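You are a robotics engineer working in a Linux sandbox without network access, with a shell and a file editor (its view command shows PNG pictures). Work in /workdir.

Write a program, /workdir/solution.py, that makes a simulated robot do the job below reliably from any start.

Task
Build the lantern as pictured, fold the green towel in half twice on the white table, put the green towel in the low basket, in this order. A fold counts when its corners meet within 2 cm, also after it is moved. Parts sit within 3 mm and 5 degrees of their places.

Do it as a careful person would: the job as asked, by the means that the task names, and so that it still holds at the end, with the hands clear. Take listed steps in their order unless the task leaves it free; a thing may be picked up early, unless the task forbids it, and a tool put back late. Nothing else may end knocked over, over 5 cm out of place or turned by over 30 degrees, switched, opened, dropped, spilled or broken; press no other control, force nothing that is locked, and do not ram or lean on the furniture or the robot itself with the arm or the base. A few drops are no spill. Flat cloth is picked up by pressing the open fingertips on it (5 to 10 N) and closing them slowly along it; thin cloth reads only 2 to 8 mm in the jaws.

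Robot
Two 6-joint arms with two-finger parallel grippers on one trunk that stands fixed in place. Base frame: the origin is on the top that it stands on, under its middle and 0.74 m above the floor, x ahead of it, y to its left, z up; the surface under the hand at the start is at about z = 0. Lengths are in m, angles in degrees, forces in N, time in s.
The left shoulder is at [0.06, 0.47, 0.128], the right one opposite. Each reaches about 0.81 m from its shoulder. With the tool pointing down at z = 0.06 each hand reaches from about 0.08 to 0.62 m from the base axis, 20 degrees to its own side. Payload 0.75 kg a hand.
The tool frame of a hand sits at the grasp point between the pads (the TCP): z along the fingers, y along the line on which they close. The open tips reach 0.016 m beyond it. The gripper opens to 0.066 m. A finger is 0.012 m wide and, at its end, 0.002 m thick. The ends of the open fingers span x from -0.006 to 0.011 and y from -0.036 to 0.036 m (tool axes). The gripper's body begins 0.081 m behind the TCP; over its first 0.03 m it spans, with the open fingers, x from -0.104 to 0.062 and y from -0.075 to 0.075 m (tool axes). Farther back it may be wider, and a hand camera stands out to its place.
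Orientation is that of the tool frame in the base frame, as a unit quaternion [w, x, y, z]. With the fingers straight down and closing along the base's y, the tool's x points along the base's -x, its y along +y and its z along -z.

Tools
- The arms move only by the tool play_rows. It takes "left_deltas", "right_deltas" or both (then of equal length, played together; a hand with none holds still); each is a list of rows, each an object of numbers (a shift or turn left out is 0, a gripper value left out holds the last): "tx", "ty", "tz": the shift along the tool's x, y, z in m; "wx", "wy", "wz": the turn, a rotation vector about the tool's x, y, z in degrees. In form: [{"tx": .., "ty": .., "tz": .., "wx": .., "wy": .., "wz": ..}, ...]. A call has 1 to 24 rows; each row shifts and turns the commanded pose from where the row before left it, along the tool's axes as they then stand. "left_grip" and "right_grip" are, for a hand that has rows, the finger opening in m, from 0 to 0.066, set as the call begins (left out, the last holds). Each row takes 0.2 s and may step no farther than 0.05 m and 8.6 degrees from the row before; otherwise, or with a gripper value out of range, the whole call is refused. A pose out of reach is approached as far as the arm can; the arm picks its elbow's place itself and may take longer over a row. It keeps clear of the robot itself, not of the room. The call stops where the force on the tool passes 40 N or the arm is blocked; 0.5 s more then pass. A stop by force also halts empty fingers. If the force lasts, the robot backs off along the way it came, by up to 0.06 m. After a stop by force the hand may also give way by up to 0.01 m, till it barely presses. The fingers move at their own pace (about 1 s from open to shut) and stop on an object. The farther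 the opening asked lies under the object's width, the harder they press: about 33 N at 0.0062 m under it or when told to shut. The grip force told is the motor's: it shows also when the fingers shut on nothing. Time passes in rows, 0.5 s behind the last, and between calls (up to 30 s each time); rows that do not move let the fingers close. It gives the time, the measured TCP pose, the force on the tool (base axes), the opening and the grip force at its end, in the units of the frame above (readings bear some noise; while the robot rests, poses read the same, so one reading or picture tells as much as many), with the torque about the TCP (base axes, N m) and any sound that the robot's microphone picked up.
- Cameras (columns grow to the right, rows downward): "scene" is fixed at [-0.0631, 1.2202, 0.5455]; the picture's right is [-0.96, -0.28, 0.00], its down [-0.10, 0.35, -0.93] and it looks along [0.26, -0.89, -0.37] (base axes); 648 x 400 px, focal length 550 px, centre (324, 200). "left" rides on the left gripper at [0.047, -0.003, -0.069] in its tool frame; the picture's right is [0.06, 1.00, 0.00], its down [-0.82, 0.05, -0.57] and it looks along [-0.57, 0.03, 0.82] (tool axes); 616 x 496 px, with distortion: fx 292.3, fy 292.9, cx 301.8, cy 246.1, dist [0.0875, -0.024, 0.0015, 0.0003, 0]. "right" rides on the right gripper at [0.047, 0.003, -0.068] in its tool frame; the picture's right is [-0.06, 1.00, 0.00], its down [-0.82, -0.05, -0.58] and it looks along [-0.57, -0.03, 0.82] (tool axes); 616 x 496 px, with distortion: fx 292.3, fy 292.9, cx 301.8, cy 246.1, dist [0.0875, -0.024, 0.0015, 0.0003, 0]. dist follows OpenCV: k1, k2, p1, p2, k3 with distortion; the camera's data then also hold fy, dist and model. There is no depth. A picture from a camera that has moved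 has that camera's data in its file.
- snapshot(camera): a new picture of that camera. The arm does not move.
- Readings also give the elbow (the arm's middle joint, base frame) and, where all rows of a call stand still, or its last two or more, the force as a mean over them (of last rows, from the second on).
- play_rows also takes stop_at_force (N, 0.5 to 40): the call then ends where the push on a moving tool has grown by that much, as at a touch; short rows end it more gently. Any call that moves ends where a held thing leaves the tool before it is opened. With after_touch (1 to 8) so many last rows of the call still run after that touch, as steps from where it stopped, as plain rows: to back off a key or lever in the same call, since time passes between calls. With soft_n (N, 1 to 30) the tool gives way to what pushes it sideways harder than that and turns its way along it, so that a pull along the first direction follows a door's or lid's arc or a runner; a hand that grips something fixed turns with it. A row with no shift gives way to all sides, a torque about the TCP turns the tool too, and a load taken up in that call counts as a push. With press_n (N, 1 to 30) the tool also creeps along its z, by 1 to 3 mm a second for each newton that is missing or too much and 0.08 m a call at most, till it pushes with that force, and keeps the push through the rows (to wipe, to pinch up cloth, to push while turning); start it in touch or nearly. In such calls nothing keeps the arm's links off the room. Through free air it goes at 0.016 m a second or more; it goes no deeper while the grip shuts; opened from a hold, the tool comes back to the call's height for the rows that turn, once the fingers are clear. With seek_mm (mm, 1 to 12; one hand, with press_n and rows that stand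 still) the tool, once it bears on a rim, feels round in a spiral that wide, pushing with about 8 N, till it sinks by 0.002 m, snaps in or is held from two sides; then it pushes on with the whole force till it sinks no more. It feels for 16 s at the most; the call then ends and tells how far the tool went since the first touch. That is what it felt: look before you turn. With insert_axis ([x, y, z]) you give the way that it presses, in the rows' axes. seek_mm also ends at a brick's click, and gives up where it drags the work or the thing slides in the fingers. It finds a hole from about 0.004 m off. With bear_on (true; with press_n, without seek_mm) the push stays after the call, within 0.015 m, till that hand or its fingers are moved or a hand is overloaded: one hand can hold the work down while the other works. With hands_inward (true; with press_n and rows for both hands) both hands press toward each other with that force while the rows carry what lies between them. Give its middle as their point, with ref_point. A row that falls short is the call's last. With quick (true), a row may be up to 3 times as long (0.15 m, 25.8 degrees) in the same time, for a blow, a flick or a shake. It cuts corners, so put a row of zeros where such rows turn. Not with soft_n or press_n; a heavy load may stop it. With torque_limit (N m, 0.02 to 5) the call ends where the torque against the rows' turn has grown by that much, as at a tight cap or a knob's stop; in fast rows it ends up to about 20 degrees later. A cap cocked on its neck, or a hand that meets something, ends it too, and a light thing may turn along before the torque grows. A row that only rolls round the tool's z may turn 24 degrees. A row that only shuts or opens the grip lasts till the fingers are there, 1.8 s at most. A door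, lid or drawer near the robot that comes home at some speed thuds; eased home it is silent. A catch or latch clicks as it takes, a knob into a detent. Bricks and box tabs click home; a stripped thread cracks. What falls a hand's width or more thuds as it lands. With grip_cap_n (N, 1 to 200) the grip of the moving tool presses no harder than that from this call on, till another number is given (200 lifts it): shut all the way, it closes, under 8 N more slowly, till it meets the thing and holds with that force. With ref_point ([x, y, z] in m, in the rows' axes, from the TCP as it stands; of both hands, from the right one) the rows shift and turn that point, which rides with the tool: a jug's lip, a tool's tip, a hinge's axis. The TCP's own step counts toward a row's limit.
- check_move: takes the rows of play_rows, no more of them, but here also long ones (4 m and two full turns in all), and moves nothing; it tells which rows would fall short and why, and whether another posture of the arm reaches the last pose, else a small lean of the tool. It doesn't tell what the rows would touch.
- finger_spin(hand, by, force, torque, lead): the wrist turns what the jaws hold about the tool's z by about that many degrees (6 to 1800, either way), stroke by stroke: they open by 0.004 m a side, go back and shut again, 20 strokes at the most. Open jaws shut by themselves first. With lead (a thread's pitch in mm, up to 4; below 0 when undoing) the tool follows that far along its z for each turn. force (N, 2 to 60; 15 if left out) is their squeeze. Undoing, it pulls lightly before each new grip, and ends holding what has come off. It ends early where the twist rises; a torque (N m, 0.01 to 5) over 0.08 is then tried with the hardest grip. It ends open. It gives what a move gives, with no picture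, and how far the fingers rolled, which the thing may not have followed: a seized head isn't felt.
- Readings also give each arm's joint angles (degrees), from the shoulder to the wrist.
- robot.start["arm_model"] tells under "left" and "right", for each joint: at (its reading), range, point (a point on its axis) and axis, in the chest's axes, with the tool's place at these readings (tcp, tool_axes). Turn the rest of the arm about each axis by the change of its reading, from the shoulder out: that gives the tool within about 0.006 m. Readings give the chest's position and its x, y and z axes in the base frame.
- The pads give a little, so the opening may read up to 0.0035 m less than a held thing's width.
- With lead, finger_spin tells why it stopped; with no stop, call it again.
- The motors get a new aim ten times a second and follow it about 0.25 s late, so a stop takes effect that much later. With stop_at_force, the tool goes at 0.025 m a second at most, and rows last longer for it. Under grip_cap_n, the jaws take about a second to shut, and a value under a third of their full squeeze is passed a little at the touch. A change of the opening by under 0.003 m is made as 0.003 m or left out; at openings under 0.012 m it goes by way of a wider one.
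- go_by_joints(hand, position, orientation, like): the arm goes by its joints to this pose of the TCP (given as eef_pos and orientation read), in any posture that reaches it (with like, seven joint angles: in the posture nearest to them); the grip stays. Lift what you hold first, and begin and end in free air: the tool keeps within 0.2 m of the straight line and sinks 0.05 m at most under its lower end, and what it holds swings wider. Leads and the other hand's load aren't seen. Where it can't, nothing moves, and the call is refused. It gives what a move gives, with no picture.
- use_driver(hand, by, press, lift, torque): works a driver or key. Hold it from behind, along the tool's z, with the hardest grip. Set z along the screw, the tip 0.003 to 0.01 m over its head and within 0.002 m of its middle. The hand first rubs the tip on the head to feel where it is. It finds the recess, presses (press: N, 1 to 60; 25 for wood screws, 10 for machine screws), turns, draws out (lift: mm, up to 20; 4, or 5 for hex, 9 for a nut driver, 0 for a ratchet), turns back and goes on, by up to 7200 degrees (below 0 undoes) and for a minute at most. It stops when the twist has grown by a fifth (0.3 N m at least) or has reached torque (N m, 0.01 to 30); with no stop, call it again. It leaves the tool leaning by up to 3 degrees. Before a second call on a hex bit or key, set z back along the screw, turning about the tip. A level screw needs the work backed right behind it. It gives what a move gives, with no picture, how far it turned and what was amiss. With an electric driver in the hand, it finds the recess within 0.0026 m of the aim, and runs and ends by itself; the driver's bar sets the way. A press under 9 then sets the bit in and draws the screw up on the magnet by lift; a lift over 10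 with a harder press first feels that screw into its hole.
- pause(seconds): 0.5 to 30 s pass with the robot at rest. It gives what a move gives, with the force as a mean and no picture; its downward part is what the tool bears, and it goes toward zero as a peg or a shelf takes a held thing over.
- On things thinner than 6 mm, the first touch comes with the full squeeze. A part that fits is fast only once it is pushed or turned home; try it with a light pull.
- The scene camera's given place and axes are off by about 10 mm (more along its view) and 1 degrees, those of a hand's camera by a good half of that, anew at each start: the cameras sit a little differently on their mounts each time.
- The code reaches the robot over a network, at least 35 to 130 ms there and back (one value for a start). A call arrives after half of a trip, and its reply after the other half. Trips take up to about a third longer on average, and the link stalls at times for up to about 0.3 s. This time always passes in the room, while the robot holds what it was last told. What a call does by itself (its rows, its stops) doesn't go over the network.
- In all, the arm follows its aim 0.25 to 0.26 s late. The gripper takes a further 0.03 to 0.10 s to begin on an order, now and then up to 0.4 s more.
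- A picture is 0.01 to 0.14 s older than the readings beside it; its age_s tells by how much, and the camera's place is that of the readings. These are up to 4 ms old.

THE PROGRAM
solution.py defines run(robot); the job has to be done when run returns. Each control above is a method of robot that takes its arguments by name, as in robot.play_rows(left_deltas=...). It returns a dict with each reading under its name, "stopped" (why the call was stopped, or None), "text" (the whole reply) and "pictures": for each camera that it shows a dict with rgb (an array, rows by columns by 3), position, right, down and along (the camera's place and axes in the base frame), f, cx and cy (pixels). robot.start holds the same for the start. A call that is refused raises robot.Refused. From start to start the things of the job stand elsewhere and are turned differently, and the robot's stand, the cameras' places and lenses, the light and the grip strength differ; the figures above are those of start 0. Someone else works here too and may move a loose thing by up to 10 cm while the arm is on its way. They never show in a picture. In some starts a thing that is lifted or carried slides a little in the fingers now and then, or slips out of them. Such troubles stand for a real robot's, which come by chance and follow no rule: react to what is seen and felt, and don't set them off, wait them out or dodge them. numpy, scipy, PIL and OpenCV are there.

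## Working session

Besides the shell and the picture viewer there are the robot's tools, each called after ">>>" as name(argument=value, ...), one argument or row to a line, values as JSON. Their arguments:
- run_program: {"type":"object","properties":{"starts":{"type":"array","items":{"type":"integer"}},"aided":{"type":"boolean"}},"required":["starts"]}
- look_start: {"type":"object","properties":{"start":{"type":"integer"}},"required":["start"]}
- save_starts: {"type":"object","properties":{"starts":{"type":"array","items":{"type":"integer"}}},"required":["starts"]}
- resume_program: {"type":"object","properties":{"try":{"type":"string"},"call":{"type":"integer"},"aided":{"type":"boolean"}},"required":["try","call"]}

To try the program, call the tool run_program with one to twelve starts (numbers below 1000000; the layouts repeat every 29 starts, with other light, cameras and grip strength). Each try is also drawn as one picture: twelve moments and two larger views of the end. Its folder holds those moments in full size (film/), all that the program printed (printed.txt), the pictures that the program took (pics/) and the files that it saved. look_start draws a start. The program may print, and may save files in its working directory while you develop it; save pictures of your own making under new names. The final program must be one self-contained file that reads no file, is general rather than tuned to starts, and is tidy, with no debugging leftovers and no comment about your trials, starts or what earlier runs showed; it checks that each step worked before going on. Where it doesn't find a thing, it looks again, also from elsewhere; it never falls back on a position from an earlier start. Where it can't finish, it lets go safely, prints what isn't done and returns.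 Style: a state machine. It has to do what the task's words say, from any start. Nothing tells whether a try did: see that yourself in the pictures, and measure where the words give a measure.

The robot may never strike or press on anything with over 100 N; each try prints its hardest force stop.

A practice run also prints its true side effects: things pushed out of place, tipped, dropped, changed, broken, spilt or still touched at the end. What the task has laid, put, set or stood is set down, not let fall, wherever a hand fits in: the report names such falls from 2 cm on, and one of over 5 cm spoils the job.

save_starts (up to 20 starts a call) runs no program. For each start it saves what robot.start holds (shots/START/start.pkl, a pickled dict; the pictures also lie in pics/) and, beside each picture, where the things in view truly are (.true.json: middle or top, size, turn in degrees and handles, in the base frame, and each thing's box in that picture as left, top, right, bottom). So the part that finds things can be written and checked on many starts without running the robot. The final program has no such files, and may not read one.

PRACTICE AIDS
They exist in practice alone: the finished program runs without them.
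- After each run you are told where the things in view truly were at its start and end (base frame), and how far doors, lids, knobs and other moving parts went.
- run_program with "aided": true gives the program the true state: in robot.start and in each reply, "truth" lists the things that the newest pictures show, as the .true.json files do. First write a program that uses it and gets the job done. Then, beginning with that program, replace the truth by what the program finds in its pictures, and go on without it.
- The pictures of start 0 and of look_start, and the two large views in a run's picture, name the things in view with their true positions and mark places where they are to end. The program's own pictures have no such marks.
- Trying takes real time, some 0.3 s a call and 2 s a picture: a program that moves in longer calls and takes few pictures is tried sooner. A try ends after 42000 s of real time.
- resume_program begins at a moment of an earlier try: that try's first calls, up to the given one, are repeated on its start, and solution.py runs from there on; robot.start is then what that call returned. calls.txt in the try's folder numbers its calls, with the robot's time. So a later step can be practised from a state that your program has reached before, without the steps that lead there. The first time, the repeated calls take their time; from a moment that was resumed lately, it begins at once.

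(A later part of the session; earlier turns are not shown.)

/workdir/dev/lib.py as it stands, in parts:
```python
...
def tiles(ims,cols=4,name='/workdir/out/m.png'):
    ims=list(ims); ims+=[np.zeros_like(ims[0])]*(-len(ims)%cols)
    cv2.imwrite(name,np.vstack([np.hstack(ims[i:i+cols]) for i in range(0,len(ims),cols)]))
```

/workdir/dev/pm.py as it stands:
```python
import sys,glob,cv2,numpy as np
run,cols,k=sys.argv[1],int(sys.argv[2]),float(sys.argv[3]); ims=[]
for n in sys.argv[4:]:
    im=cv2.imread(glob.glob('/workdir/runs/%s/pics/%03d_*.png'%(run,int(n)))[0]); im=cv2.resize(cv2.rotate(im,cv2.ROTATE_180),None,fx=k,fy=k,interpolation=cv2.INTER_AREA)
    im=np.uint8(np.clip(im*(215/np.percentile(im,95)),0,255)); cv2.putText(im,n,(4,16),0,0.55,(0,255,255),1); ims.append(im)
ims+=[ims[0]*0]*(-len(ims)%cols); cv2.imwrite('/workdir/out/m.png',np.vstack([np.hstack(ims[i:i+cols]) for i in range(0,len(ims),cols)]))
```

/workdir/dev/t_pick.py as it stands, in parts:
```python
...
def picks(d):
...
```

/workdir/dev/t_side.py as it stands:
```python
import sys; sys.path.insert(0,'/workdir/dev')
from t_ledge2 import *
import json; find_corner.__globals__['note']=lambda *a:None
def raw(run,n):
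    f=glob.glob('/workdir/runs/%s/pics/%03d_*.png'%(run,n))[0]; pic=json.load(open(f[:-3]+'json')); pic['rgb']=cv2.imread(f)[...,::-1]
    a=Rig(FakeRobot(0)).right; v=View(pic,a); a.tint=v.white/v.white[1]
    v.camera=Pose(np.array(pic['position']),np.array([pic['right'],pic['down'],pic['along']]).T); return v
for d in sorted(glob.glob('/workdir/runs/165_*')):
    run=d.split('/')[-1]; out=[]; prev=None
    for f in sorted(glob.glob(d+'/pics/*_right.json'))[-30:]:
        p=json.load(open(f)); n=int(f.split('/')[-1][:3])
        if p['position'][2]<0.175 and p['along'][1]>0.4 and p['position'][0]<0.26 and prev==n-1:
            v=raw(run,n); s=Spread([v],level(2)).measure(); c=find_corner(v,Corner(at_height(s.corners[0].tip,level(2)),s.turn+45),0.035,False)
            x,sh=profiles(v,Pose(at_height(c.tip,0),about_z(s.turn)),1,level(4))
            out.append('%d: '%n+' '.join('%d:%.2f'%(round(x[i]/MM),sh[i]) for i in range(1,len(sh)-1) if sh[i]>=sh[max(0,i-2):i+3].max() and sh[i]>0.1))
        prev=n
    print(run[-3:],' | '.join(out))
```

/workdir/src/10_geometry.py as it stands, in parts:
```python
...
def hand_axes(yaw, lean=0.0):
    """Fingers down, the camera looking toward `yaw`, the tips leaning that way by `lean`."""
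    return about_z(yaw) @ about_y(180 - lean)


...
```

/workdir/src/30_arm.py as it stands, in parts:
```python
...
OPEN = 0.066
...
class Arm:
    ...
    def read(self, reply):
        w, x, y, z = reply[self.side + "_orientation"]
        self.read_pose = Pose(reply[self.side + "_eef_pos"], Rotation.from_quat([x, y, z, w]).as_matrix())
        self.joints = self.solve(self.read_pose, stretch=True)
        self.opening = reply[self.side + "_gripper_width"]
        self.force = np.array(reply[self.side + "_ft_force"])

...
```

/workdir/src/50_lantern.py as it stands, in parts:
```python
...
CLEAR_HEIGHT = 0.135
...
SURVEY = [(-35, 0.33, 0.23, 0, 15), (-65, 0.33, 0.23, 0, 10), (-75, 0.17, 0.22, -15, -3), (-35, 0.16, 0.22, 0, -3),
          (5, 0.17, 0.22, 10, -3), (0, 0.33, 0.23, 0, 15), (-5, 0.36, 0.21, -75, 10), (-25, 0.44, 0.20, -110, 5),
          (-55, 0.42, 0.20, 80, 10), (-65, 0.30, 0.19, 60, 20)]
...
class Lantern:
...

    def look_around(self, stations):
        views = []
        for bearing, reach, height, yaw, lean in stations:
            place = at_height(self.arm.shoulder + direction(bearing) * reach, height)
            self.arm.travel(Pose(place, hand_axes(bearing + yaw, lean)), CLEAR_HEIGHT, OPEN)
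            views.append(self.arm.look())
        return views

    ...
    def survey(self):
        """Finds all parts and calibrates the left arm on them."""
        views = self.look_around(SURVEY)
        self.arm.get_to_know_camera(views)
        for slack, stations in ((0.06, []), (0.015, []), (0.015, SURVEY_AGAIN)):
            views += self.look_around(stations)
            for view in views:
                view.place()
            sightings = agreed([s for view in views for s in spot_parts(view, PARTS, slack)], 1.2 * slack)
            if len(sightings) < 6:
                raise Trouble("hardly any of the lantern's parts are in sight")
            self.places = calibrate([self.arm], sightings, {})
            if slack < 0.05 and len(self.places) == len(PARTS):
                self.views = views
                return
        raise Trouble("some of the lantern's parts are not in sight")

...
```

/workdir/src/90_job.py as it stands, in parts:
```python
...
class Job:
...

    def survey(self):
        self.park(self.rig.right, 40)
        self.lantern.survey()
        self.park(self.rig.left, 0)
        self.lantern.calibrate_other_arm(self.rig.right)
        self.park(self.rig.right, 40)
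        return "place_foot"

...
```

```bash
cd /workdir && cat src/70_towel.py | sed -n 1,300p
```

```text
# ---------------------------------------------------------------- handling the towel

LOOKOUTS = [(0.35, 0.1, 0.0), (0.35, -0.2, 0.0), (0.35, -0.45, 0.0), (0.35, 0.35, 0.0)]
# How far the towel may lie from its place, by the number of folds: ahead or back, to the left, to the right, turned.
LEEWAY = [(0.015, 0.015, 0.015, 8), (0.045, 0.025, 0.018, 12), (0.07, 0.14, 0.021, 25)]
LANDING = -0.02                            # how far to the right the left hand can lay an edge down while it leans back
INSET = 0.018                              # how far from its tip the fingers take a corner
CORNER_OPENING = 0.064
# How far the hands aim beyond their goals and beside them. The inner layers of the second fold come out longer
# than the outer ones; the first fold is laid aside by half of that, so that both pairs of corners share it.
FIRST_AIM, SECOND_AIM = {"left": (0.019, 0.01), "right": (0.032, 0.015)}, {"left": (0.0225, -0.001)}
# The way of the lower fingertip in under the folded towel: the share of the depth, and how far beside the hold.
SLICE, SLICE_LEAN = [(-0.33, 0.105), (0.22, 0.055), (0.61, 0.022), (0.83, -0.008), (1.0, 0.006)], 42
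# The way of the fingertips as they lay it in the basket: along it, share of the way across, height, lean, rows.
# The hand leans as the towel lands just as it did when it took it, so that the upper half keeps its length.
LAY = [(0.06, 0.25, 0.315, 30, 6), (0.135, 0.25, 0.222, 42, 7), (0.1, 0.3, 0.183, 42, 4), (0.028, 0.5, 0.107, 42, 6),
       (-0.03, 0.6, 0.055, 30, 5), (-0.065, 0.6, 0.038, 30, 4)]
OPEN_END, OPEN_SIDE = -1, 1                # the edges that meet at the corners of the folded towel
LEDGE = {OPEN_END: 0.0135, OPEN_SIDE: 0.0075}              # how far its uppermost layer may end short of the others there
TUG_ASIDE = {OPEN_END: -0.022, OPEN_SIDE: 0.028}
TUG_LEAN, TUG_STROKE = 15, 0.014
EMPTY = 0.001                              # fingers that shut farther than this hold no cloth
HOLDING = {1: 0.002, 2: 0.004, 4: 0.0085}  # and farther than this, not all of so many layers


def within_reach(arm, tips, R):
    """The hand with its fingertips at a point, leaning away from the shoulder as far as that takes."""
    for lean in range(0, 61):
        pose = tips_at(tips, turned(direction(arm.bearing(tips) - 90) * lean) @ R)
        joints = arm.joints_for(pose)
        if joints is not None and joints[2] > 36:
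            return pose
    raise Trouble(f"the {arm.side} hand cannot reach {tips.round(3)}")


def at_ease(arm, *poses):
    """Whether the arm reaches these poses with some way left in every joint."""
    joints = [arm.joints_for(pose, margin=4) for pose in poses]
    return all(q is not None and q[2] > 36 for q in joints)


def track(arm, stops):
    """Rows that take the fingertips through these (point, axes, number of rows)."""
    last, path = Pose(arm.target.outward(TIPS), arm.target.R), []
    for point, R, count in stops:
        goal = Pose(point, within_reach(arm, point, R).R)
        between = [last.toward(goal, (i + 1) / count) for i in range(count)]
        path += [arm.needs(within_reach(arm, pose.p, pose.R)) for pose in between]
        last = goal
    return path


def rise_angle(layers, opening):
    """The lean at which one fingertip stands on the table and the other on so many layers."""
    return np.degrees(np.arcsin(min(0.5, (0.0035, 0.0055)[layers - 1] / max(opening, MM))))


def edge_at(rim, across):
    """How far inward the towel begins at a place beside a corner."""
    inward = rim[(np.abs(rim[:, 1] - across) < 0.008) & (np.abs(rim[:, 0]) < 0.02), 0]
    return inward.mean() - 0.001 if len(inward) else 0.0


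class Pinch:
    """A hand's hold on an edge of the towel: the outer finger comes from beside it, the inner one from above."""

    def __init__(self, arm, inward, facing, aside=0.0, depth=0.04, opening=0.055):
        self.arm, self.inward, self.opening = arm, inward, opening
        self.along, self.across = direction(inward), direction(inward + 90)
        self.facing = facing               # where the camera looks, from the inward heading
        self.aside = aside                 # how far the hold is from the corner, along `across`
        self.depth = depth                 # and how far from the edge
        self.nod = 0.0

    def axes(self, lean, nod=0.0):
        """The hand with its fingertips leaning inward, and by `nod` the way that the camera looks."""
        return turned(-self.across * lean) @ hand_axes(self.inward + self.facing, nod)

    def pose(self, tips, lean):
        return tips_at(tips, self.axes(lean, self.nod))

    def gape(self, opening, lean):
        """From between the fingertips to the tip of the inner finger."""
        jaws = self.axes(lean, self.nod)[:, 1]
        return jaws * np.sign(jaws @ self.along) * opening / 2


class Hands:
    """What the two hands can do with cloth: look at it, slide it, take it, carry it and let it go."""

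    def __init__(self, rig, lantern):
        self.rig, self.left, self.right = rig, rig.left, rig.right
        self.lantern, self.basket = lantern, None
        self.paths, self.summit = {}, 0    # the carry under way, and the row from which it goes on rather than back

    def other(self, arm):
        return self.right if arm is self.left else self.left

    def nearer_arm(self, point):
        return self.left if point[1] > 0 else self.right

    def room(self, arm, pose, opening=OPEN):
        """How far the hand in this pose stays from the other hand, the lantern, the trunk, the basket and the table's back."""
        points, others = pose.outward(hand_hull(opening)), self.other(arm).target.outward(hand_hull(0.0))
        posts = np.array([(*self.lantern[:2], FOOT.radius, SEAT[CROWN] + CROWN.height), (0, 0, 0.05, 0.5)])
        return min(np.linalg.norm(points[:, None] - others, axis=2).min() - 0.025, clearance(points, posts),
                   self.basket.clearance(points) - 0.004, (0.545 + 0.3 * points[:, 2] - points[:, 0]).min())

    def reach(self, arm, pose):
        """Goes to a pose over the lantern and the basket, or just over the towel if it is near."""
        arm.travel(pose, 0.07 if length((arm.target.p - pose.p)[:2]) < 0.08 else 0.15, OPEN)

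    def park(self, arm):
        bearing = -35 if arm is self.left else 35
        pose = Pose(at_height(arm.shoulder + direction(bearing) * 0.2, 0.22), hand_axes(bearing))
        if length(arm.target.p - pose.p) > 0.02:
            arm.travel(pose, 0.15, OPEN)

    def camera_over(self, arm, spot, yaw, height, lean=0):
        """The hand with its camera at this height and the spot in the part of the picture that the fingers leave free."""
        for lean in range(lean, 50, 2):
            R = hand_axes(yaw, lean)
            eye = at_height(spot, height) - direction(yaw) * height * np.tan(np.radians(lean + 14))
            pose = Pose(eye - R @ arm.mount.p, R)
            if arm.reaches(pose) and arm.needs(pose)[2] > 34:
                return pose
        raise Trouble(f"the {arm.side} hand cannot look at {spot.round(3)}")

    def look_at(self, spot):
        arm = self.nearer_arm(spot)
        self.park(self.other(arm))
        arm.travel(self.camera_over(arm, spot, arm.bearing(spot), 0.32), 0.15, OPEN)
        return arm.look()

    def inspect(self, arm, corner):
        """A close view of a corner of the towel."""
        ways = []
        for aside in (0, -20, 20, -40, 40, -60, 60):
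            for lean in (14, 6):
                try:
                    pose = self.camera_over(arm, corner.tip, corner.inward + aside, 0.165, lean)
                except Trouble:
                    continue
                ways += [pose] if self.room(arm, pose) > 0.015 else []
        self.reach(arm, ways[0] if ways else self.camera_over(arm, corner.tip, arm.bearing(corner.tip), 0.2))
        return arm.look()

    def settle(self, arm, point, R, opening=None):
        """Brings the fingertips to rest at a point in free air, from above."""
        for attempt in range(5):
            arm.play(arm.ease_down(tips_at(point, R), 0.005), opening)
            if length(arm.tips - point) < 0.0012:
                break

    def touch(self, arm, point, R, opening=None):
        """Lowers the fingertips till they bear on something near this point; gives their height."""
        lag = 0.002 * max(1.0, length((point - arm.shoulder)[:2]) / 0.39) ** 2     # less than this is the joints' friction
        self.settle(arm, point + UP * 0.013, R, opening)
        for height in point[2] + np.arange(0.003, -0.016, -0.0015):
            arm.move(tips_at(at_height(point, height), R), step=0.003, free=False)
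            if arm.tips[2] > height + lag:
                return arm.tips[2]
        raise Trouble("the fingers find nothing to rest on")

    def slide(self, grip, goal, turn, layers):
        """Slides and turns the towel by pressing the open fingertips on it."""
        def poses(yaw, lean, z):
            return [tips_at(at_height(grip + (goal - grip) * share, z), hand_axes(yaw + turn * share, lean))
                    for share in np.linspace(0, 1, 7)]

        ways = [(lean + abs(wrapped(yaw + turn / 2 - arm.bearing(grip))) / 10, arm, yaw, lean)
                for arm in (self.left, self.right) for yaw in heading(goal - grip) + np.array([0, 180]) for lean in range(0, 46, 3)
                if at_ease(arm, *poses(yaw, lean, 0.0), *poses(yaw, lean, 0.06))]
        if not ways:
            raise Trouble("the towel is out of reach")
        _, arm, yaw, lean = min(ways, key=lambda way: way[0])
        self.park(self.other(arm))
        self.reach(arm, poses(yaw, lean, 0.06)[0])
        height = self.touch(arm, at_height(grip, layers * LAYER), hand_axes(yaw, lean)) - 0.0035
        arm.move(*poses(yaw, lean, height), step=0.008, free=False)
        note("slid", arm.side, lean, grip / MM, (goal - grip) / MM, turn, (arm.tips - goal) / MM, arm.force)
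        arm.move(arm.target.shifted(UP * 0.05), step=0.01)

    def way_to(self, arm, corner):
        """The hand's axes for a corner: the fingers close across it, and lean only along it."""
        ways = []
        for half_turn in (0, 180):
            for skew in range(-15, 16, 5):
                for lean in range(-21, 46, 3):
                    poses = [tips_at(corner.inset(INSET) + UP * z, hand_axes(corner.inward + half_turn + skew, lean)) for z in (0, 0.05)]
                    if at_ease(arm, *poses):
                        room = min(0.02, *(self.room(arm, pose, CORNER_OPENING) for pose in poses))
                        awkward = abs(lean) * (2 if lean < 0 else 1) + 1.5 * abs(skew) + half_turn / 10 + abs(arm.needs(poses[0])[5]) / 10
                        ways += [(awkward - 2 * room / MM, poses[0].R)] if room > 0 else []
        if not ways:
            raise Trouble("a corner of the towel is out of reach")
        return min(ways, key=lambda way: way[0])[1]

    def take(self, arm, corner, below=0):
        """Takes a corner from above: one that lies within the towel, or one with so many layers right under it."""
        for attempt in range(2):
            R = self.way_to(arm, corner)
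            self.reach(arm, tips_at(corner.inset(INSET) + UP * 0.05, R))
            guess, corner = corner, find_corner(arm.look(), corner, 0.04)
            if corner is None:
                raise Trouble("a corner of the towel is not where it was")
            if length(corner.tip - guess.tip) < 0.025 and abs(wrapped(corner.inward - guess.inward)) < 15:
                break
        place, beside = corner.inset(INSET), at_height(corner.inset(-0.025), 0)
        under = self.touch(arm, beside if below else at_height(place, LAYER), R, CORNER_OPENING) + below * LAYER
        self.settle(arm, at_height(place, under + 0.02), R)
        for height in under + np.arange(0.0055, -0.003, -0.0014):      # the fingers shut just clear of the cloth below
            path = arm.line(tips_at(at_height(place, height), R), step=0.002)
            arm.play([None] * 3 * (arm.opening < 0.02) + path, CORNER_OPENING, free=False)
            arm.hold_still(2, grip=CORNER_OPENING - 0.008)             # the arm sinks a little as soon as they move
            at = arm.tips - at_height(place, under)
            arm.hold_still(5, grip=0)
            note("take", arm.side, "touch", under / MM, "shut", at / MM, (arm.tips[2] - under) / MM, "lean", 180 - Pose(R=R).tilt(), "w", arm.opening / MM)
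            if arm.opening > HOLDING[1]:
                return corner
        raise Trouble("the fingers have missed the towel")

    def sight_edge(self, pinch, corner, layers, stations):
        """Looks closely at the edge beside a corner, with a nod that suits these (inward, across, lean) of the fingertips.
        Gives a frame at the corner, with x inward, and the towel's rim in it."""
        arm, height = pinch.arm, level((layers + 1) // 2)
        frame = Pose(at_height(corner.tip, 0), about_z(pinch.inward))

        def poses(nod):
            lookout = frame.outward(np.array([0.01, np.clip(pinch.aside, -0.02, 0.02), 0])) - pinch.axes(0, max(nod, 0))[:, 2] * 0.08
            places = [(lookout, 4 * layers)] + [(frame.outward(np.array([x, y, 0])), tilt) for x, y, tilt in stations]
            return [tips_at(place, pinch.axes(tilt, nod)) for place, tilt in places]

        for attempt in range(2):
            nods = [nod for nod in range(-30, 31, 3) if at_ease(arm, *poses(nod))]
            if not nods:
                raise Trouble("an edge of the towel is out of reach")
            pinch.nod = min(nods, key=abs)
            self.reach(arm, poses(pinch.nod)[0])
            view = arm.look()
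            guess, corner = corner, find_corner(view, Corner(at_height(corner.tip, height), corner.inward), 0.035, uppermost=False)
            if corner is None:
                raise Trouble("a corner of the towel is not where it was")
            frame = Pose(at_height(corner.tip, 0), frame.R)
            if length((corner.tip - guess.tip)[:2]) < 0.025:
                break
        return frame, frame.inward(np.pad(Spread([view], height).rim, ((0, 0), (0, 1))))

    def straddle(self, pinch, corner, layers):
        """Sets the open fingers astride the edge beside a corner and presses them down."""
        arm, lean = pinch.arm, rise_angle(layers, pinch.opening)
        scooping = [(pinch.depth, pinch.aside, rise_angle(layers, 0))] if layers > 1 else []
        frame, rim = self.sight_edge(pinch, corner, layers, [(0.01, pinch.aside, lean)] + scooping)
        edge, R = frame.outward(np.array([edge_at(rim, pinch.aside), pinch.aside, 0])), pinch.axes(lean, pinch.nod)
        middle = edge + pinch.along * (pinch.depth - pinch.opening / 2)
        touch = self.touch(arm, middle + UP * layers * 0.002, R, pinch.opening)
        give = 0.007 * length((middle - arm.shoulder)[:2])             # the arm is the softer the farther it reaches
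        arm.move(tips_at(at_height(middle, touch - give), R), step=0.002, free=False)
        pinch.depth, pinch.aside = (arm.tips - edge) @ pinch.along + pinch.opening / 2, frame.inward(arm.tips)[1]
        note("pinch", arm.side, "nod", pinch.nod, "off", frame.inward(edge)[0] / MM, "touch", touch / MM, "a", pinch.depth / MM, "side", pinch.aside / MM, arm.force)

    def narrow(self, arm, opening, pose, step):
        """Sets the grip on the way to a pose; loose cloth between the fingers comes and goes, so that is no slip."""
        for attempt in range(3):
            try:
                return arm.play(arm.line(pose, step=step) + [None] * (1 if opening else 3), opening, free=False)
            except Slip:
                continue

    def scoop(self, pinch):
        """Shuts the fingers on two layers in stages. The inner one pins them, the outer one scoops along the table."""
        pin = pinch.arm.target.outward(TIPS) + pinch.gape(pinch.opening, rise_angle(2, pinch.opening))
        for opening, lift in ((0.037, 0), (0.026, 0), (0.014, 0), (0, 0.002)):
            lean = rise_angle(2, opening)
            self.narrow(pinch.arm, opening, pinch.pose(pin + UP * lift - pinch.gape(opening or 0.006, lean), lean), 0.007)

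    def slice_under(self, pinch, corner):
        """Draws the outer fingertip along the edge and in under all four layers; then the inner one comes down on them."""
        arm, way = pinch.arm, [(share * pinch.depth, pinch.aside - beside) for share, beside in SLICE]
        frame, rim = self.sight_edge(pinch, corner, 4, [(x + 0.02, y, SLICE_LEAN) for x, y in way])
        places = [frame.outward(np.array([x + edge_at(rim, y), y, 0])) for x, y in way]

        def outer_tip_at(place, opening=pinch.opening):
            return pinch.pose(place + pinch.gape(opening, SLICE_LEAN), SLICE_LEAN)

        start = outer_tip_at(places[0])
        if self.basket.clearance(start.outward(hand_hull(pinch.opening))) < 0.005:
            raise Trouble("the basket is in the hand's way")
        arm.play(arm.line(start.shifted(UP * 0.025)), pinch.opening)
        table = UP * (self.touch(arm, start.outward(TIPS), start.R) - start.outward(TIPS)[2] - 0.001)
        note("pinch", arm.side, "depth", pinch.depth / MM, "edge", np.array([edge_at(rim, y) for x, y in way]) / MM, "nod", pinch.nod, "touch", table[2] / MM + 1)
        arm.move(*(outer_tip_at(place + table) for place in places), step=0.005, free=False)
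        for opening in (0.035, 0.02, 0):
            self.narrow(arm, opening, outer_tip_at(places[-1] + table, opening or 0.012), 0.005)

    def tug(self, pinch, pin):
        """Draws the uppermost layer toward the edge: the outer fingertip pins those that stand out, the inner one drags it."""
        arm, narrower = pinch.arm, pinch.opening - TUG_STROKE
```

```bash
cd /workdir && cat src/70_towel.py | sed -n 300,600p
```

```text
        arm, narrower = pinch.arm, pinch.opening - TUG_STROKE
        start = pinch.pose(pin + pinch.gape(pinch.opening, TUG_LEAN), TUG_LEAN)
        if self.basket.overstep(pin[None]) < 0 < self.basket.overstep(start.outward(hand_hull(pinch.opening))):
            raise Trouble("the basket is in the hand's way")
        arm.play(arm.line(start.shifted(UP * 0.035)), pinch.opening)
        self.touch(arm, start.outward(TIPS), start.R)
        note("tips", (arm.target.p - start.p + pin) / MM, arm.force, "room", self.basket.overstep(start.outward(hand_hull(pinch.opening))) / MM)
        self.narrow(arm, narrower, arm.target.shifted(-pinch.gape(TUG_STROKE, TUG_LEAN)), 0.007)
        self.narrow(arm, narrower, arm.target.shifted(UP * 0.04 - pinch.along * 0.014), 0.005)

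    def carry(self, stops, summit, free=False):
        """Moves the hands together through their stops; after so many of these there is no way back."""
        self.paths = {arm: [arm.aim] + track(arm, stops[arm]) for arm in stops}
        self.summit = sum(stop[2] for stop in next(iter(stops.values()))[:summit])
        note("room", *[min(self.room(a, a.true_pose(q), 0.005) for q in p[len(p) // 2:]) / MM for a, p in self.paths.items()])
        self.rig.play({arm: path[1:] for arm, path in self.paths.items()}, {}, free=free)
        note("carried", *[(arm.tips - stops[arm][-1][0]) / MM for arm in stops], *[arm.opening / MM for arm in stops])
        self.paths = {}

    def release(self, *arms, opening=0.04, away=UP * 0.05):
        self.rig.play({arm: [None] * 4 for arm in arms}, {arm: opening for arm in arms}, free=False)
        self.rig.play({arm: track(arm, [(arm.target.outward(TIPS) + away, arm.target.R, 5)]) for arm in arms}, {})

    def let_go(self):
        """Ends a carry that was cut short, at its nearer end, and opens the hands there."""
        paths, self.paths = self.paths, {}
        if any(EMPTY < arm.opening < 0.03 for arm in paths):
            row = int(np.mean([np.abs(np.array(path) - arm.joints).sum(1).argmin() for arm, path in paths.items()]))
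            self.rig.play({arm: path[row:] if row > self.summit else path[row:0:-1] for arm, path in paths.items()}, {}, free=False)
        for arm in (self.left, self.right):
            if EMPTY < arm.opening < 0.03 and arm.tips[2] > 0.1:
                arm.play(track(arm, [(at_height(arm.tips, 0.09), arm.target.R, 12)]), free=False)
            if arm.opening < 0.03 or arm.tips[2] < 0.03:
                self.release(arm, opening=max(0.04, arm.opening), away=-arm.target.R[:, 2] * 0.06)


class Towel:
    """The towel's part of the job. The first fold goes from far to near, the second from left to right."""

    def __init__(self, rig, lantern):
        self.hands, self.left, self.right = Hands(rig, lantern), rig.left, rig.right
        self.rig = rig
        self.spread = None                 # the towel as last seen
        self.size = None                   # of the open towel
        self.folds = 0
        self.goals = {}                    # the corners on which each hand has laid its own
        self.tops = {}                     # and its own, as they were seen to lie there
        self.overhang = 0.0                # how far other layers stand out beyond the lowest
        self.open_corner = None            # where all four corners lie, when it is folded twice
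        self.ledges = {}                   # how far the uppermost layer has been seen to end short at each edge
        self.pinch = None                  # the hold by which the folded towel is carried

    def find_basket(self):
        hands, views = self.hands, []
        for spot in sorted(np.array(LOOKOUTS), key=lambda spot: spot[1]):
            views.append(hands.look_at(spot))
            basket = find_basket(views, spot, 3)
            if basket:
                views += [hands.look_at(basket.middle + direction(basket.turn) * end) for end in (-0.12, 0.06)]
                basket = find_basket(views, basket.middle, 4, basket.turn + np.arange(-9, 9.1, 1))
            if basket:
                hands.basket = basket
                return
        raise Trouble("the basket is not in sight")

    def look_over(self):
        """Looks till the towel's whole outline has been seen, and tells from its size how often it is folded."""
        views, spots = [], ([self.spread.middle] if self.spread else []) + list(np.array(LOOKOUTS))
        while spots and len(views) < 10:
            views.append(self.hands.look_at(spots.pop(0)))
            spread = Spread(views, level(min(self.folds + 1, 2)))
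            if spread.area > 0.01 and len(spread.unseen) < 8:
                self.spread = spread.measure()
                self.size = self.size or spread.depth * spread.width
                self.folds = int(np.clip(round(np.log2(self.size / (spread.depth * spread.width))), 0, 2))
                self.open_corner = Corner(spread.corners[0].tip, spread.turn + 45)
                note("spread", self.folds, spread.area * 1e4, spread.middle[:2] / MM, spread.turn, *[c.tip[:2] / MM for c in spread.corners])
                return spread
            if spread.area > 0.01:
                crowd = (np.linalg.norm(spread.unseen[:, None] - spread.unseen, axis=2) < 0.1).sum(1)
                spots.insert(0, at_height(spread.unseen[crowd.argmax()], 0))
        raise Trouble("the towel is not wholly in sight")

    def flaps(self):
        """The corners that lie turned over on the open towel, each with the place where it belongs."""
        flaps = [(self.spread.flap(corner), corner.tip) for corner in self.spread.corners]
        return [(flap, place) for flap, place in flaps if flap]

    def turn_back(self, corners, below=0):
        """Each hand takes a corner and lays it out flat at its place."""
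        stops = {}
        for arm, (corner, place) in corners.items():
            start = self.hands.take(arm, corner, below).tip
            way, half, R = unit(at_height(place - start, 0)), length(place - start) / 2, arm.target.R
            stops[arm] = [(at_height(start + way * (half - 0.015), max(half - 0.025, 0.035)), R, 6 + 3 * below),
                          (at_height(place - way * min(0.065, 0.8 * half), 0.035), turned(np.cross(UP, way) * 15) @ R, 7 + 3 * below)]
        self.hands.carry(stops, 1)
        self.hands.release(*stops)

    def open_flap(self):
        corner, place = self.flaps()[-1]
        arm = self.hands.nearer_arm(0.7 * corner.tip + 0.3 * place)
        self.hands.park(self.hands.other(arm))
        self.turn_back({arm: (corner, place)})

    def open_fold(self):
        spread = self.spread
        back = direction(spread.turn) * 2 * spread.depth if self.folds == 1 else direction(spread.turn + 90) * 2 * spread.width
        self.turn_back({arm: (top, top.tip + back + unit(back) * 0.04) for arm, top in self.tops.items()}, self.folds)

    def place(self):
        """Where the towel's middle should lie for the next step: in reach, and clear of the basket and the lantern."""
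        basket, half = self.hands.basket, self.spread.width / 2
        rim = basket.frame.outward(np.array([[-1, 1, 0], [1, 1, 0]]) * [basket.LENGTH / 2, basket.WIDTH / 2, 0])[:, 1].max()
        right_end = max(min((-0.16, -0.16, -0.11)[self.folds], self.hands.lantern[1] - 0.11 - 2 * half), rim + 0.155)
        return np.array([(0.325, 0.275, 0.275)[self.folds], right_end + half, 0.0])

    def out_of_place(self):
        off = (self.place() - self.spread.middle)[:2]
        along, leftward, rightward, turn = LEEWAY[self.folds]
        return abs(off[0]) > along or not -leftward < off[1] < rightward or abs(self.spread.turn) > turn

    def slide(self):
        place, middle, turn = self.place(), self.spread.middle, -self.spread.turn
        way = place - middle
        if length(way) < 0.03 and abs(turn) > 5:                   # it is turned by drawing one end aside
            way = direction(self.spread.turn + 90) * np.sign(way[1])
        grip = middle if self.folds == 2 else self.spread.leading_spot(way, 0.038)
        self.hands.slide(grip, place + about_z(turn) @ (grip - middle), turn, 2 ** self.folds)
        self.spread.middle = place

    def fold(self, pinches, goals, span, aim, lean):
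        """Lifts the pinched edge upright, sights the goals of its corners again and lays it down on them."""
        hands, layers = self.hands, 2 ** self.folds
        arms, rows = [pinch.arm for pinch in pinches], int(span / 0.035)
        note("shut", *[arm.opening / MM for arm in arms]); tr(self, '')
        if any(arm.opening < HOLDING[layers] for arm in arms):
            raise Trouble("the fingers have missed the towel")
        self.goals = dict(zip(arms, goals))

        def stop(pinch, height, lean, rows, back=0.0, nod=0.0):
            """The fingertips with so much of the cloth hanging from them, the rest lying where it belongs."""
            height, (beyond, beside) = min(height, span / 2 - pinch.depth), aim[pinch.arm.side]
            place = (at_height(self.goals[pinch.arm].tip, height + 0.002 + 0.006 * layers) + pinch.across * (pinch.aside + beside)
                     + pinch.along * (beyond - pinch.depth - height - back))
            return place, pinch.axes(lean, nod), rows

        def lift(pinch):
            """The way up. For the second fold it draws the rest of the towel along to where its goal is to lie."""
            start = at_height(pinch.arm.tips, 0.025) + pinch.along * 0.015, pinch.arm.target.R, 3
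            if self.folds == 0:
                return [start, stop(pinch, span, 12, rows, 0.01)]
            taut, R, _ = stop(pinch, span, 12, rows, 0.112)
            return [start, (taut + pinch.across * 0.02, R, rows), stop(pinch, span, 12, 4, 0.01, -12)]

        hands.carry({pinch.arm: lift(pinch) for pinch in pinches}, 3, free=True)
        for pinch in pinches:
            expected = self.goals[pinch.arm]
            self.goals[pinch.arm] = find_corner(pinch.arm.look(), expected, 0.04 + 0.02 * self.folds, uppermost=False) or expected
            note("goal", pinch.arm.side, (self.goals[pinch.arm].tip - expected.tip)[:2] / MM)
        hands.carry({pinch.arm: [stop(pinch, span, 10, 2), stop(pinch, 0.05, -0.6 * lean, rows),
                                 stop(pinch, 0.015 + 0.005 * layers, -lean, 5)] for pinch in pinches}, 0)
        hands.release(*arms, opening=0.03, away=pinches[0].along * 0.04 + UP * 0.035)

    def fold_once(self):
        near_right, far_right, far_left, near_left = self.spread.corners
        inward, arms = self.spread.turn + 180, (self.right, self.left)
        pinches = [Pinch(self.right, inward, -90, -0.018, opening=0.045), Pinch(self.left, inward, 90, 0.018, opening=0.045)]
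        for pinch, corner in zip(pinches, (far_right, far_left)):
            self.hands.straddle(pinch, corner, 1)
        self.rig.play({arm: [None] * 5 for arm in arms}, dict.fromkeys(arms, 0), free=False)
        for pinch in pinches:              # any other hold than on a plain pleat leaves less of the edge beyond the jaws
            pinch.depth -= np.interp(pinch.arm.opening, (0.003, 0.004, 0.008), (0.005, 0.0, 0.004))
        goals = [Corner(goal.tip - direction(inward) * 0.015, goal.inward) for goal in (near_right, near_left)]
        self.fold(pinches, goals, self.spread.depth, FIRST_AIM, 35)

    def fold_twice(self):
        near_right, _, _, near_left = self.spread.corners
        pinch = Pinch(self.left, self.spread.turn - 90, 90, 0.05, 0.043, 0.049)
        self.hands.park(self.right)
        self.hands.straddle(pinch, near_left, 2)
        self.hands.scoop(pinch)
        goal = Corner(near_right.tip - pinch.along * np.clip(LANDING - near_right.tip[1], 0, 0.17), near_right.inward)
        self.fold([pinch], [goal], self.spread.width, SECOND_AIM, 28)

    def misfit(self):
        """How far the uppermost corners lie from those below; one that doesn't show is taken to lie where it was sighted."""
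        near_right, _, _, near_left = self.spread.corners
        corners = {self.right: near_right, self.left: near_left} if self.folds == 1 else {self.left: near_right}
        self.hands.park(self.right)
        gaps, self.tops = [], {}
        for arm, corner in corners.items():
            highest, lowest = (Corner(at_height(corner.tip, level(layers)), corner.inward) for layers in (2 * self.folds, 1))
            view = self.hands.inspect(arm, highest)
            fallen_short = self.folds == 1 and find_corner(view, Corner(highest.inset(0.1), corner.inward), 0.07)
            top, outline = fallen_short or find_corner(view, highest, 0.035), find_corner(view, lowest, 0.035, uppermost=False)
            if top is None or outline is None:
                raise Trouble("a corner of the fold is not to be seen")
            self.tops[arm] = top
            gaps += [length((top.tip - lower.tip)[:2]) for lower in (outline, self.goals.get(arm, outline))]
            self.overhang = (self.goals.get(arm, outline).tip - outline.tip) @ direction(self.spread.turn + 90)
            note("misfit", arm.side, (top.tip - outline.tip)[:2] / MM, (top.tip - self.goals.get(arm, outline).tip)[:2] / MM)
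        self.goals = {}
        return max(gaps)

    def even_up(self, edge, floor):
        """Draws the uppermost layer farther out if it ends short of the others, as long as that helps; tells whether it did."""
        pinch = Pinch(self.right, self.open_corner.inward - 45 * edge, 90 * edge, TUG_ASIDE[edge], opening=0.032)
        self.hands.park(self.left)
        frame, rim = self.hands.sight_edge(pinch, self.open_corner, 4, [(0.02, pinch.aside, TUG_LEAN)])
        self.spread.middle = self.spread.middle + at_height(frame.p - self.open_corner.tip, 0)
        self.open_corner.tip = frame.p
        ledge = ledge_width(self.right.look(), frame, edge, floor + level(4))
        note("ledge", ledge / MM)
        self.ledges.setdefault(edge, []).append(ledge)
        in_vain = np.sum(np.diff(self.ledges[edge]) > -0.0015)
        if ledge < LEDGE[edge] or in_vain > (1 if ledge > 0.018 else 0):
            return False
        inward = edge_at(rim, pinch.aside) + max(0.005, ledge - 0.02)
        self.hands.tug(pinch, frame.outward(np.array([inward, pinch.aside, floor + 0.011])))
        return True

    def pick_up(self):
        """Takes all four layers by their open end, beside the corners, and lifts them till they hang free."""
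        hands, arm, corner, self.ledges = self.hands, self.right, self.open_corner, {}
        self.pinch = pinch = Pinch(arm, self.spread.turn + 90, -90, -0.032, np.clip(0.04 + self.overhang, 0.038, 0.05))
        hands.slice_under(pinch, corner)
        note("shut", arm.opening / MM); tr(self, '')
        if arm.opening < HOLDING[4]:
            raise Trouble("the fingers have not caught all layers")
        start = arm.tips

        def lift(*stops, free=True):
            hands.carry({arm: [(at_height(start, z) + pinch.along * inward, pinch.axes(lean, pinch.nod), rows)
                               for inward, z, lean, rows in stops]}, len(stops), free)

        lift((0.025, 0.075, 30, 5), (0.068, 0.13, 24, 5))
        strip = corner.tip + pinch.along * 0.043 - pinch.across * 0.05
        green, _, valid = cloth_from_above(arm.look(), Chart(strip - (0.03, 0.012, 0), strip + (0.03, 0.012, 0), 0.002), level(1))
        note("left behind", (green * valid).sum() / valid.sum() * 100, valid.mean() * 100)
        if (green * valid).sum() > 0.65 * valid.sum():
            lift((0.035, 0.075, 30, 5), (0.0, start[2] + 0.003, SLICE_LEAN, 5), free=False)
            self.overhang = max(self.overhang, 0.0) + 0.005
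            raise Trouble("the lowest layer has stayed on the table")
        lift((0.075, 0.22, 12, 4), (0.075, 0.33, 12, 4))

    def lay_in(self):
        """Sights the basket again, lets the towel's lower end down at its far end and draws the rest toward the near end."""
        hands, arm = self.hands, self.right
        centred = self.spread.depth / 2 + self.pinch.aside

        def over_basket(x, y, z, lean, rows):
            point, axes = hands.basket.frame.outward(np.array([x, y, z])), Pinch(arm, hands.basket.turn, -90).axes
            lean = next((less for less in range(lean, 0, -3) if at_ease(arm, tips_at(point, axes(less)))), 12)
            return point, axes(lean), rows

        views = []
        for x, y, rows in ((0.0, 0.13, 16), (0.08, 0.06, 4), (-0.08, 0.06, 5)):
            hands.carry({arm: [over_basket(x, y, 0.33, 12, rows)]}, 0, free=True)
            views.append(arm.look())
            seen = find_basket(views, hands.basket.middle, 4, hands.basket.turn + np.arange(-30, 31, 1.5))
            if seen and length(seen.middle - hands.basket.middle) < 0.015:
                break
        else:
            hands.basket = seen or hands.basket
        stops = [over_basket(x, centred * share, z, lean, rows) for x, share, z, lean, rows in LAY]
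        note("lean", *[180 - Pose(R=R).tilt() for _, R, _ in stops])
        hands.carry({arm: stops}, 0); tr(self, '')
        hands.release(arm, away=-arm.target.R[:, 2] * 0.07)

    def lies_in_basket(self):
        basket = self.hands.basket
        spread = Spread([self.hands.look_at(basket.middle + direction(basket.turn) * end) for end in (-0.1, 0.04)], 0.025)
        note("inside", spread.area * 1e4, basket.overstep(np.pad(spread.rim, ((0, 0), (0, 1)))) / MM)
        if spread.area < 0.02 or basket.overstep(np.pad(spread.rim, ((0, 0), (0, 1)))) > 0.008:
            return False
        self.open_corner = Corner(spread.measure().corners[3].tip, spread.turn - 45)
        return True
```

```bash
cd /workdir && python3 - <<'E'
p='src/50_lantern.py'; s=open(p).read()
s=s.replace('''    def look_around(self, stations):''','''    def look_around(self, stations, turn=0):''')
s=s.replace('''hand_axes(bearing + yaw, lean)), CLEAR_HEIGHT, OPEN)
            views''','''hand_axes(bearing + yaw + turn, lean)), CLEAR_HEIGHT, OPEN)
            views''')
s=s.replace('''    def survey(self):
        """Finds all parts and calibrates the left arm on them."""
        views = self.look_around(SURVEY)''','''    def survey(self, turn):
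        """Finds all parts, with every look turned aside by so much, and calibrates the left arm on them."""
        views = self.look_around(SURVEY, turn)''')
s=s.replace("views += self.look_around(stations)","views += self.look_around(stations, turn)")
open(p,'w').write(s)
p='src/90_job.py'; s=open(p).read()
s=s.replace("self.lantern.survey()","self.lantern.survey(-2 * self.setbacks)")
open(p,'w').write(s)
E
diff -r bak_src_22 src | grep '^[<>]' | wc -l; cat runs/187_start371/printed.txt; tail -62 runs/187_start371/calls.txt | tr '\n' ';'; ls runs/187_start371/pics/*.png | tail -24 | xargs -n1 basename | tr '\n' ' '
```

```text
24
Done.
332 586.6 s play_rows;333 586.7 s snapshot;334 592.0 s play_rows;335 596.5 s play_rows;336 596.6 s snapshot;337 597.0 s snapshot;338 598.0 s play_rows;339 600.6 s play_rows;340 602.9 s play_rows;341 605.1 s play_rows;342 606.5 s play_rows;343 607.3 s play_rows;344 608.1 s play_rows;345 608.9 s play_rows;346 609.7 s play_rows;347 610.6 s play_rows;348 611.4 s play_rows;349 612.2 s play_rows;350 613.2 s play_rows;351 615.8 s play_rows;352 617.4 s play_rows;353 617.5 s snapshot;354 617.9 s snapshot;355 621.7 s play_rows;356 621.8 s snapshot;357 622.2 s snapshot;358 626.3 s play_rows;359 626.4 s snapshot;360 628.7 s play_rows;361 630.9 s play_rows;362 633.1 s play_rows;363 635.3 s play_rows;364 636.7 s play_rows;365 637.6 s play_rows;366 638.4 s play_rows;367 639.2 s play_rows;368 644.1 s play_rows;369 646.7 s play_rows;370 648.1 s play_rows;371 649.3 s play_rows;372 650.7 s play_rows;373 653.3 s play_rows;374 653.4 s snapshot;375 655.6 s play_rows;376 659.5 s play_rows;377 659.5 s snapshot;378 662.0 s play_rows;379 662.1 s snapshot;380 668.0 s play_rows;381 670.8 s play_rows;382 673.1 s play_rows;383 674.7 s play_rows;384 679.5 s play_rows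;385 679.6 s snapshot;386 681.0 s play_rows;387 681.1 s snapshot;388 686.0 s play_rows;389 686.1 s snapshot;390 686.5 s snapshot;391 687.7 s play_rows;392 692.5 s play_rows;393 693.8 s play_rows;335_left.png 342_left.png 345_right.png 348_right.png 350_left.png 353_left.png 367_left.png 372_left.png 374_left.png 377_left.png 380_right.png 381_right.png 397_right.png 399_right.png 401_right.png 402_right.png 404_right.png 420_right.png 423_right.png 425_right.png 431_right.png 433_right.png 436_right.png 437_right.png 
```

```bash
cd /workdir && python3 dev/pm.py 187_start371 4 0.65 374 377 380 397 401 404 420 423 425 431 433 436
```

```text
(no output)
```

View /workdir/out/m.png

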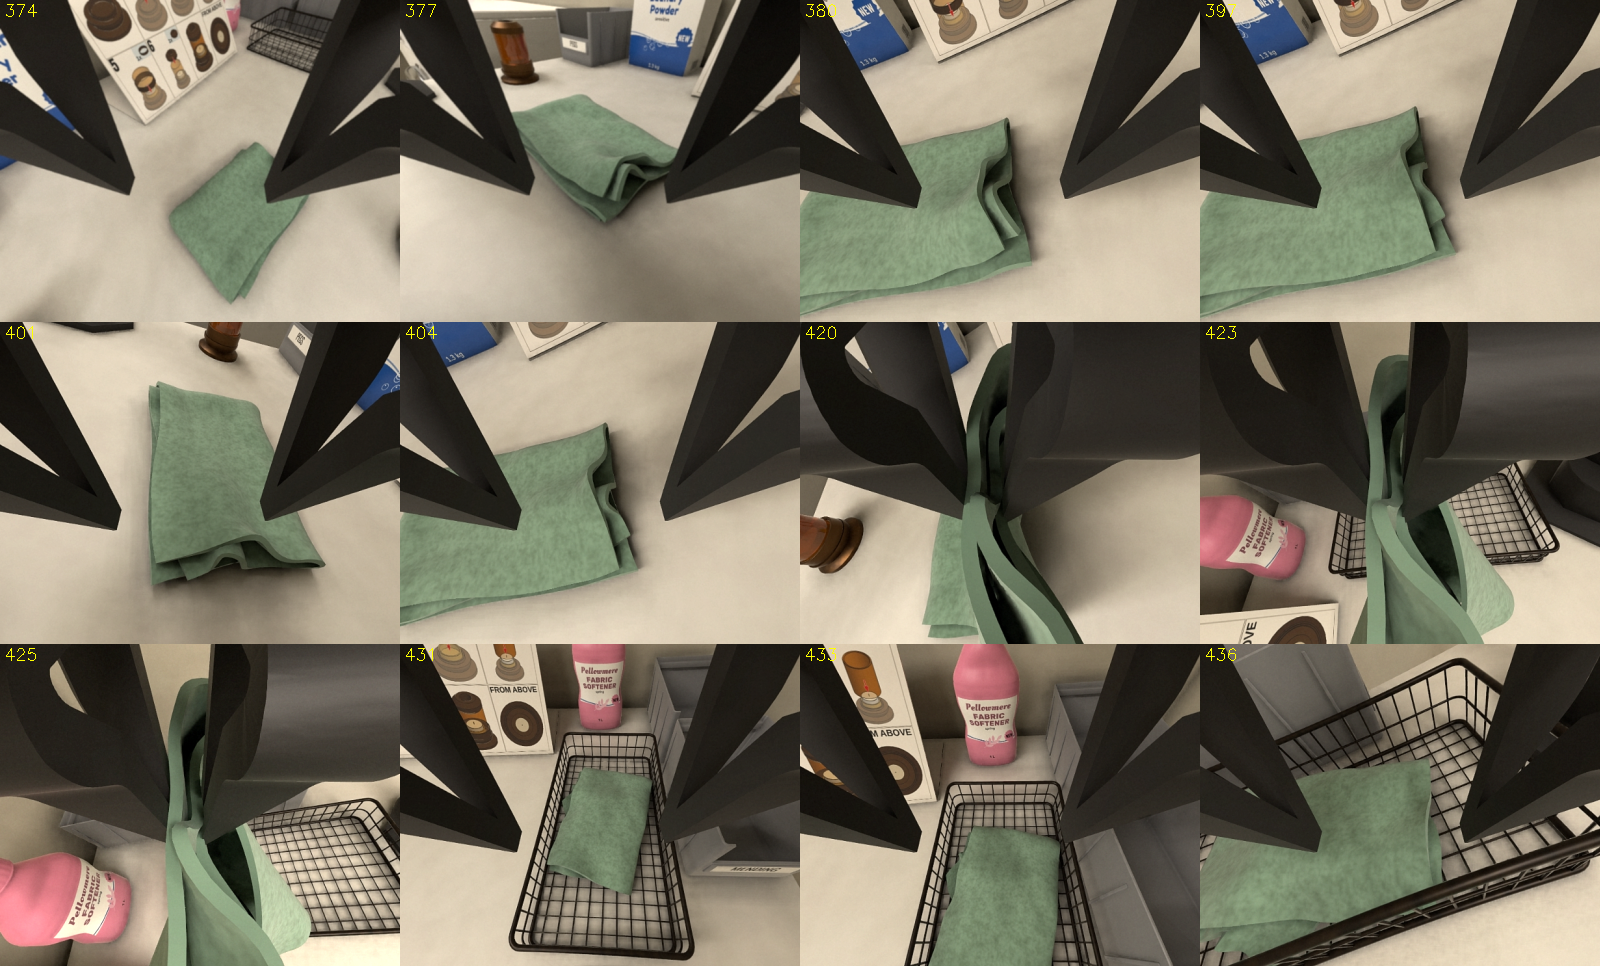

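```bash
cd /workdir && cat dev/t_pick.py; python3 dev/t_pick.py 187
```

```text
# the towel's state before each pick-up, from the pictures of tidy runs
src=open('/workdir/dev/t_side.py').read().split('for d in sorted')[0]; exec(src)
def picks(d):
    fs=sorted(glob.glob(d+'/pics/*t.json')); ns=[int(f.split('/')[-1][:3]) for f in fs]; seq=''; out=[]
    first=max(i for i,f in enumerate(fs) if 'left' in f and json.load(open(f))['position'][2]<0.2)
    for i in range(first+1,len(fs)-1):
        p=json.load(open(fs[i])); n=ns[i]; acts=ns[i+1]>n+8
        if p['position'][2]>0.29 and acts: seq+='s'
        elif p['position'][2]<0.175 and p['along'][1]>-0.4 and acts:
            if ns[i-1]==n-1: seq+='E' if p['along'][0]>0.45 else 'S'
            else: seq+='P%d '%n; out.append(n)
    return seq,out
if __name__=='__main__':
    for d in sorted(sum([glob.glob('/workdir/runs/%s_*'%a) for a in sys.argv[1:]],[])): print(d[-3:],picks(d)[0],end='| ')
360 EP440 | 361 P417 | Traceback (most recent call last):
  File "/workdir/dev/t_pick.py", line 14, in <module>
    for d in sorted(sum([glob.glob('/workdir/runs/%s_*'%a) for a in sys.argv[1:]],[])): print(d[-3:],picks(d)[0],end='| ')
                                                                                                     ~~~~~^^^
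  File "/workdir/dev/t_pick.py", line 5, in picks
    first=max(i for i,f in enumerate(fs) if 'left' in f and json.load(open(f))['position'][2]<0.2)
ValueError: max() iterable argument is empty
```

```bash
cd /workdir && cat > dev/t_carry.py <<'E'
src=open('/workdir/dev/t_pick.py').read().split("if __name__")[0]; exec(src)
k=int(sys.argv[1]); ims=[]
for d in sorted(sum([glob.glob('/workdir/runs/%s_*'%a) for a in sys.argv[2:]],[])):
    try: n=picks(d)[1][-1]
    except Exception: continue
    fs=[f for f in sorted(glob.glob(d+'/pics/*_right.png')) if int(f.split('/')[-1][:3])>=n]
    if len(fs)<=k: continue
    im=cv2.rotate(cv2.imread(fs[k]),cv2.ROTATE_180)[100:,130:530]; im=np.uint8(np.clip(im*(215/np.percentile(im,95)),0,255))
    im=cv2.resize(im,None,fx=0.75,fy=0.75,interpolation=cv2.INTER_AREA); cv2.putText(im,d[-3:],(4,16),0,0.55,(0,255,255),1); ims.append(im)
tiles(ims,6)
E
python3 dev/t_carry.py 2 187 178
```

```text
(no output)
```

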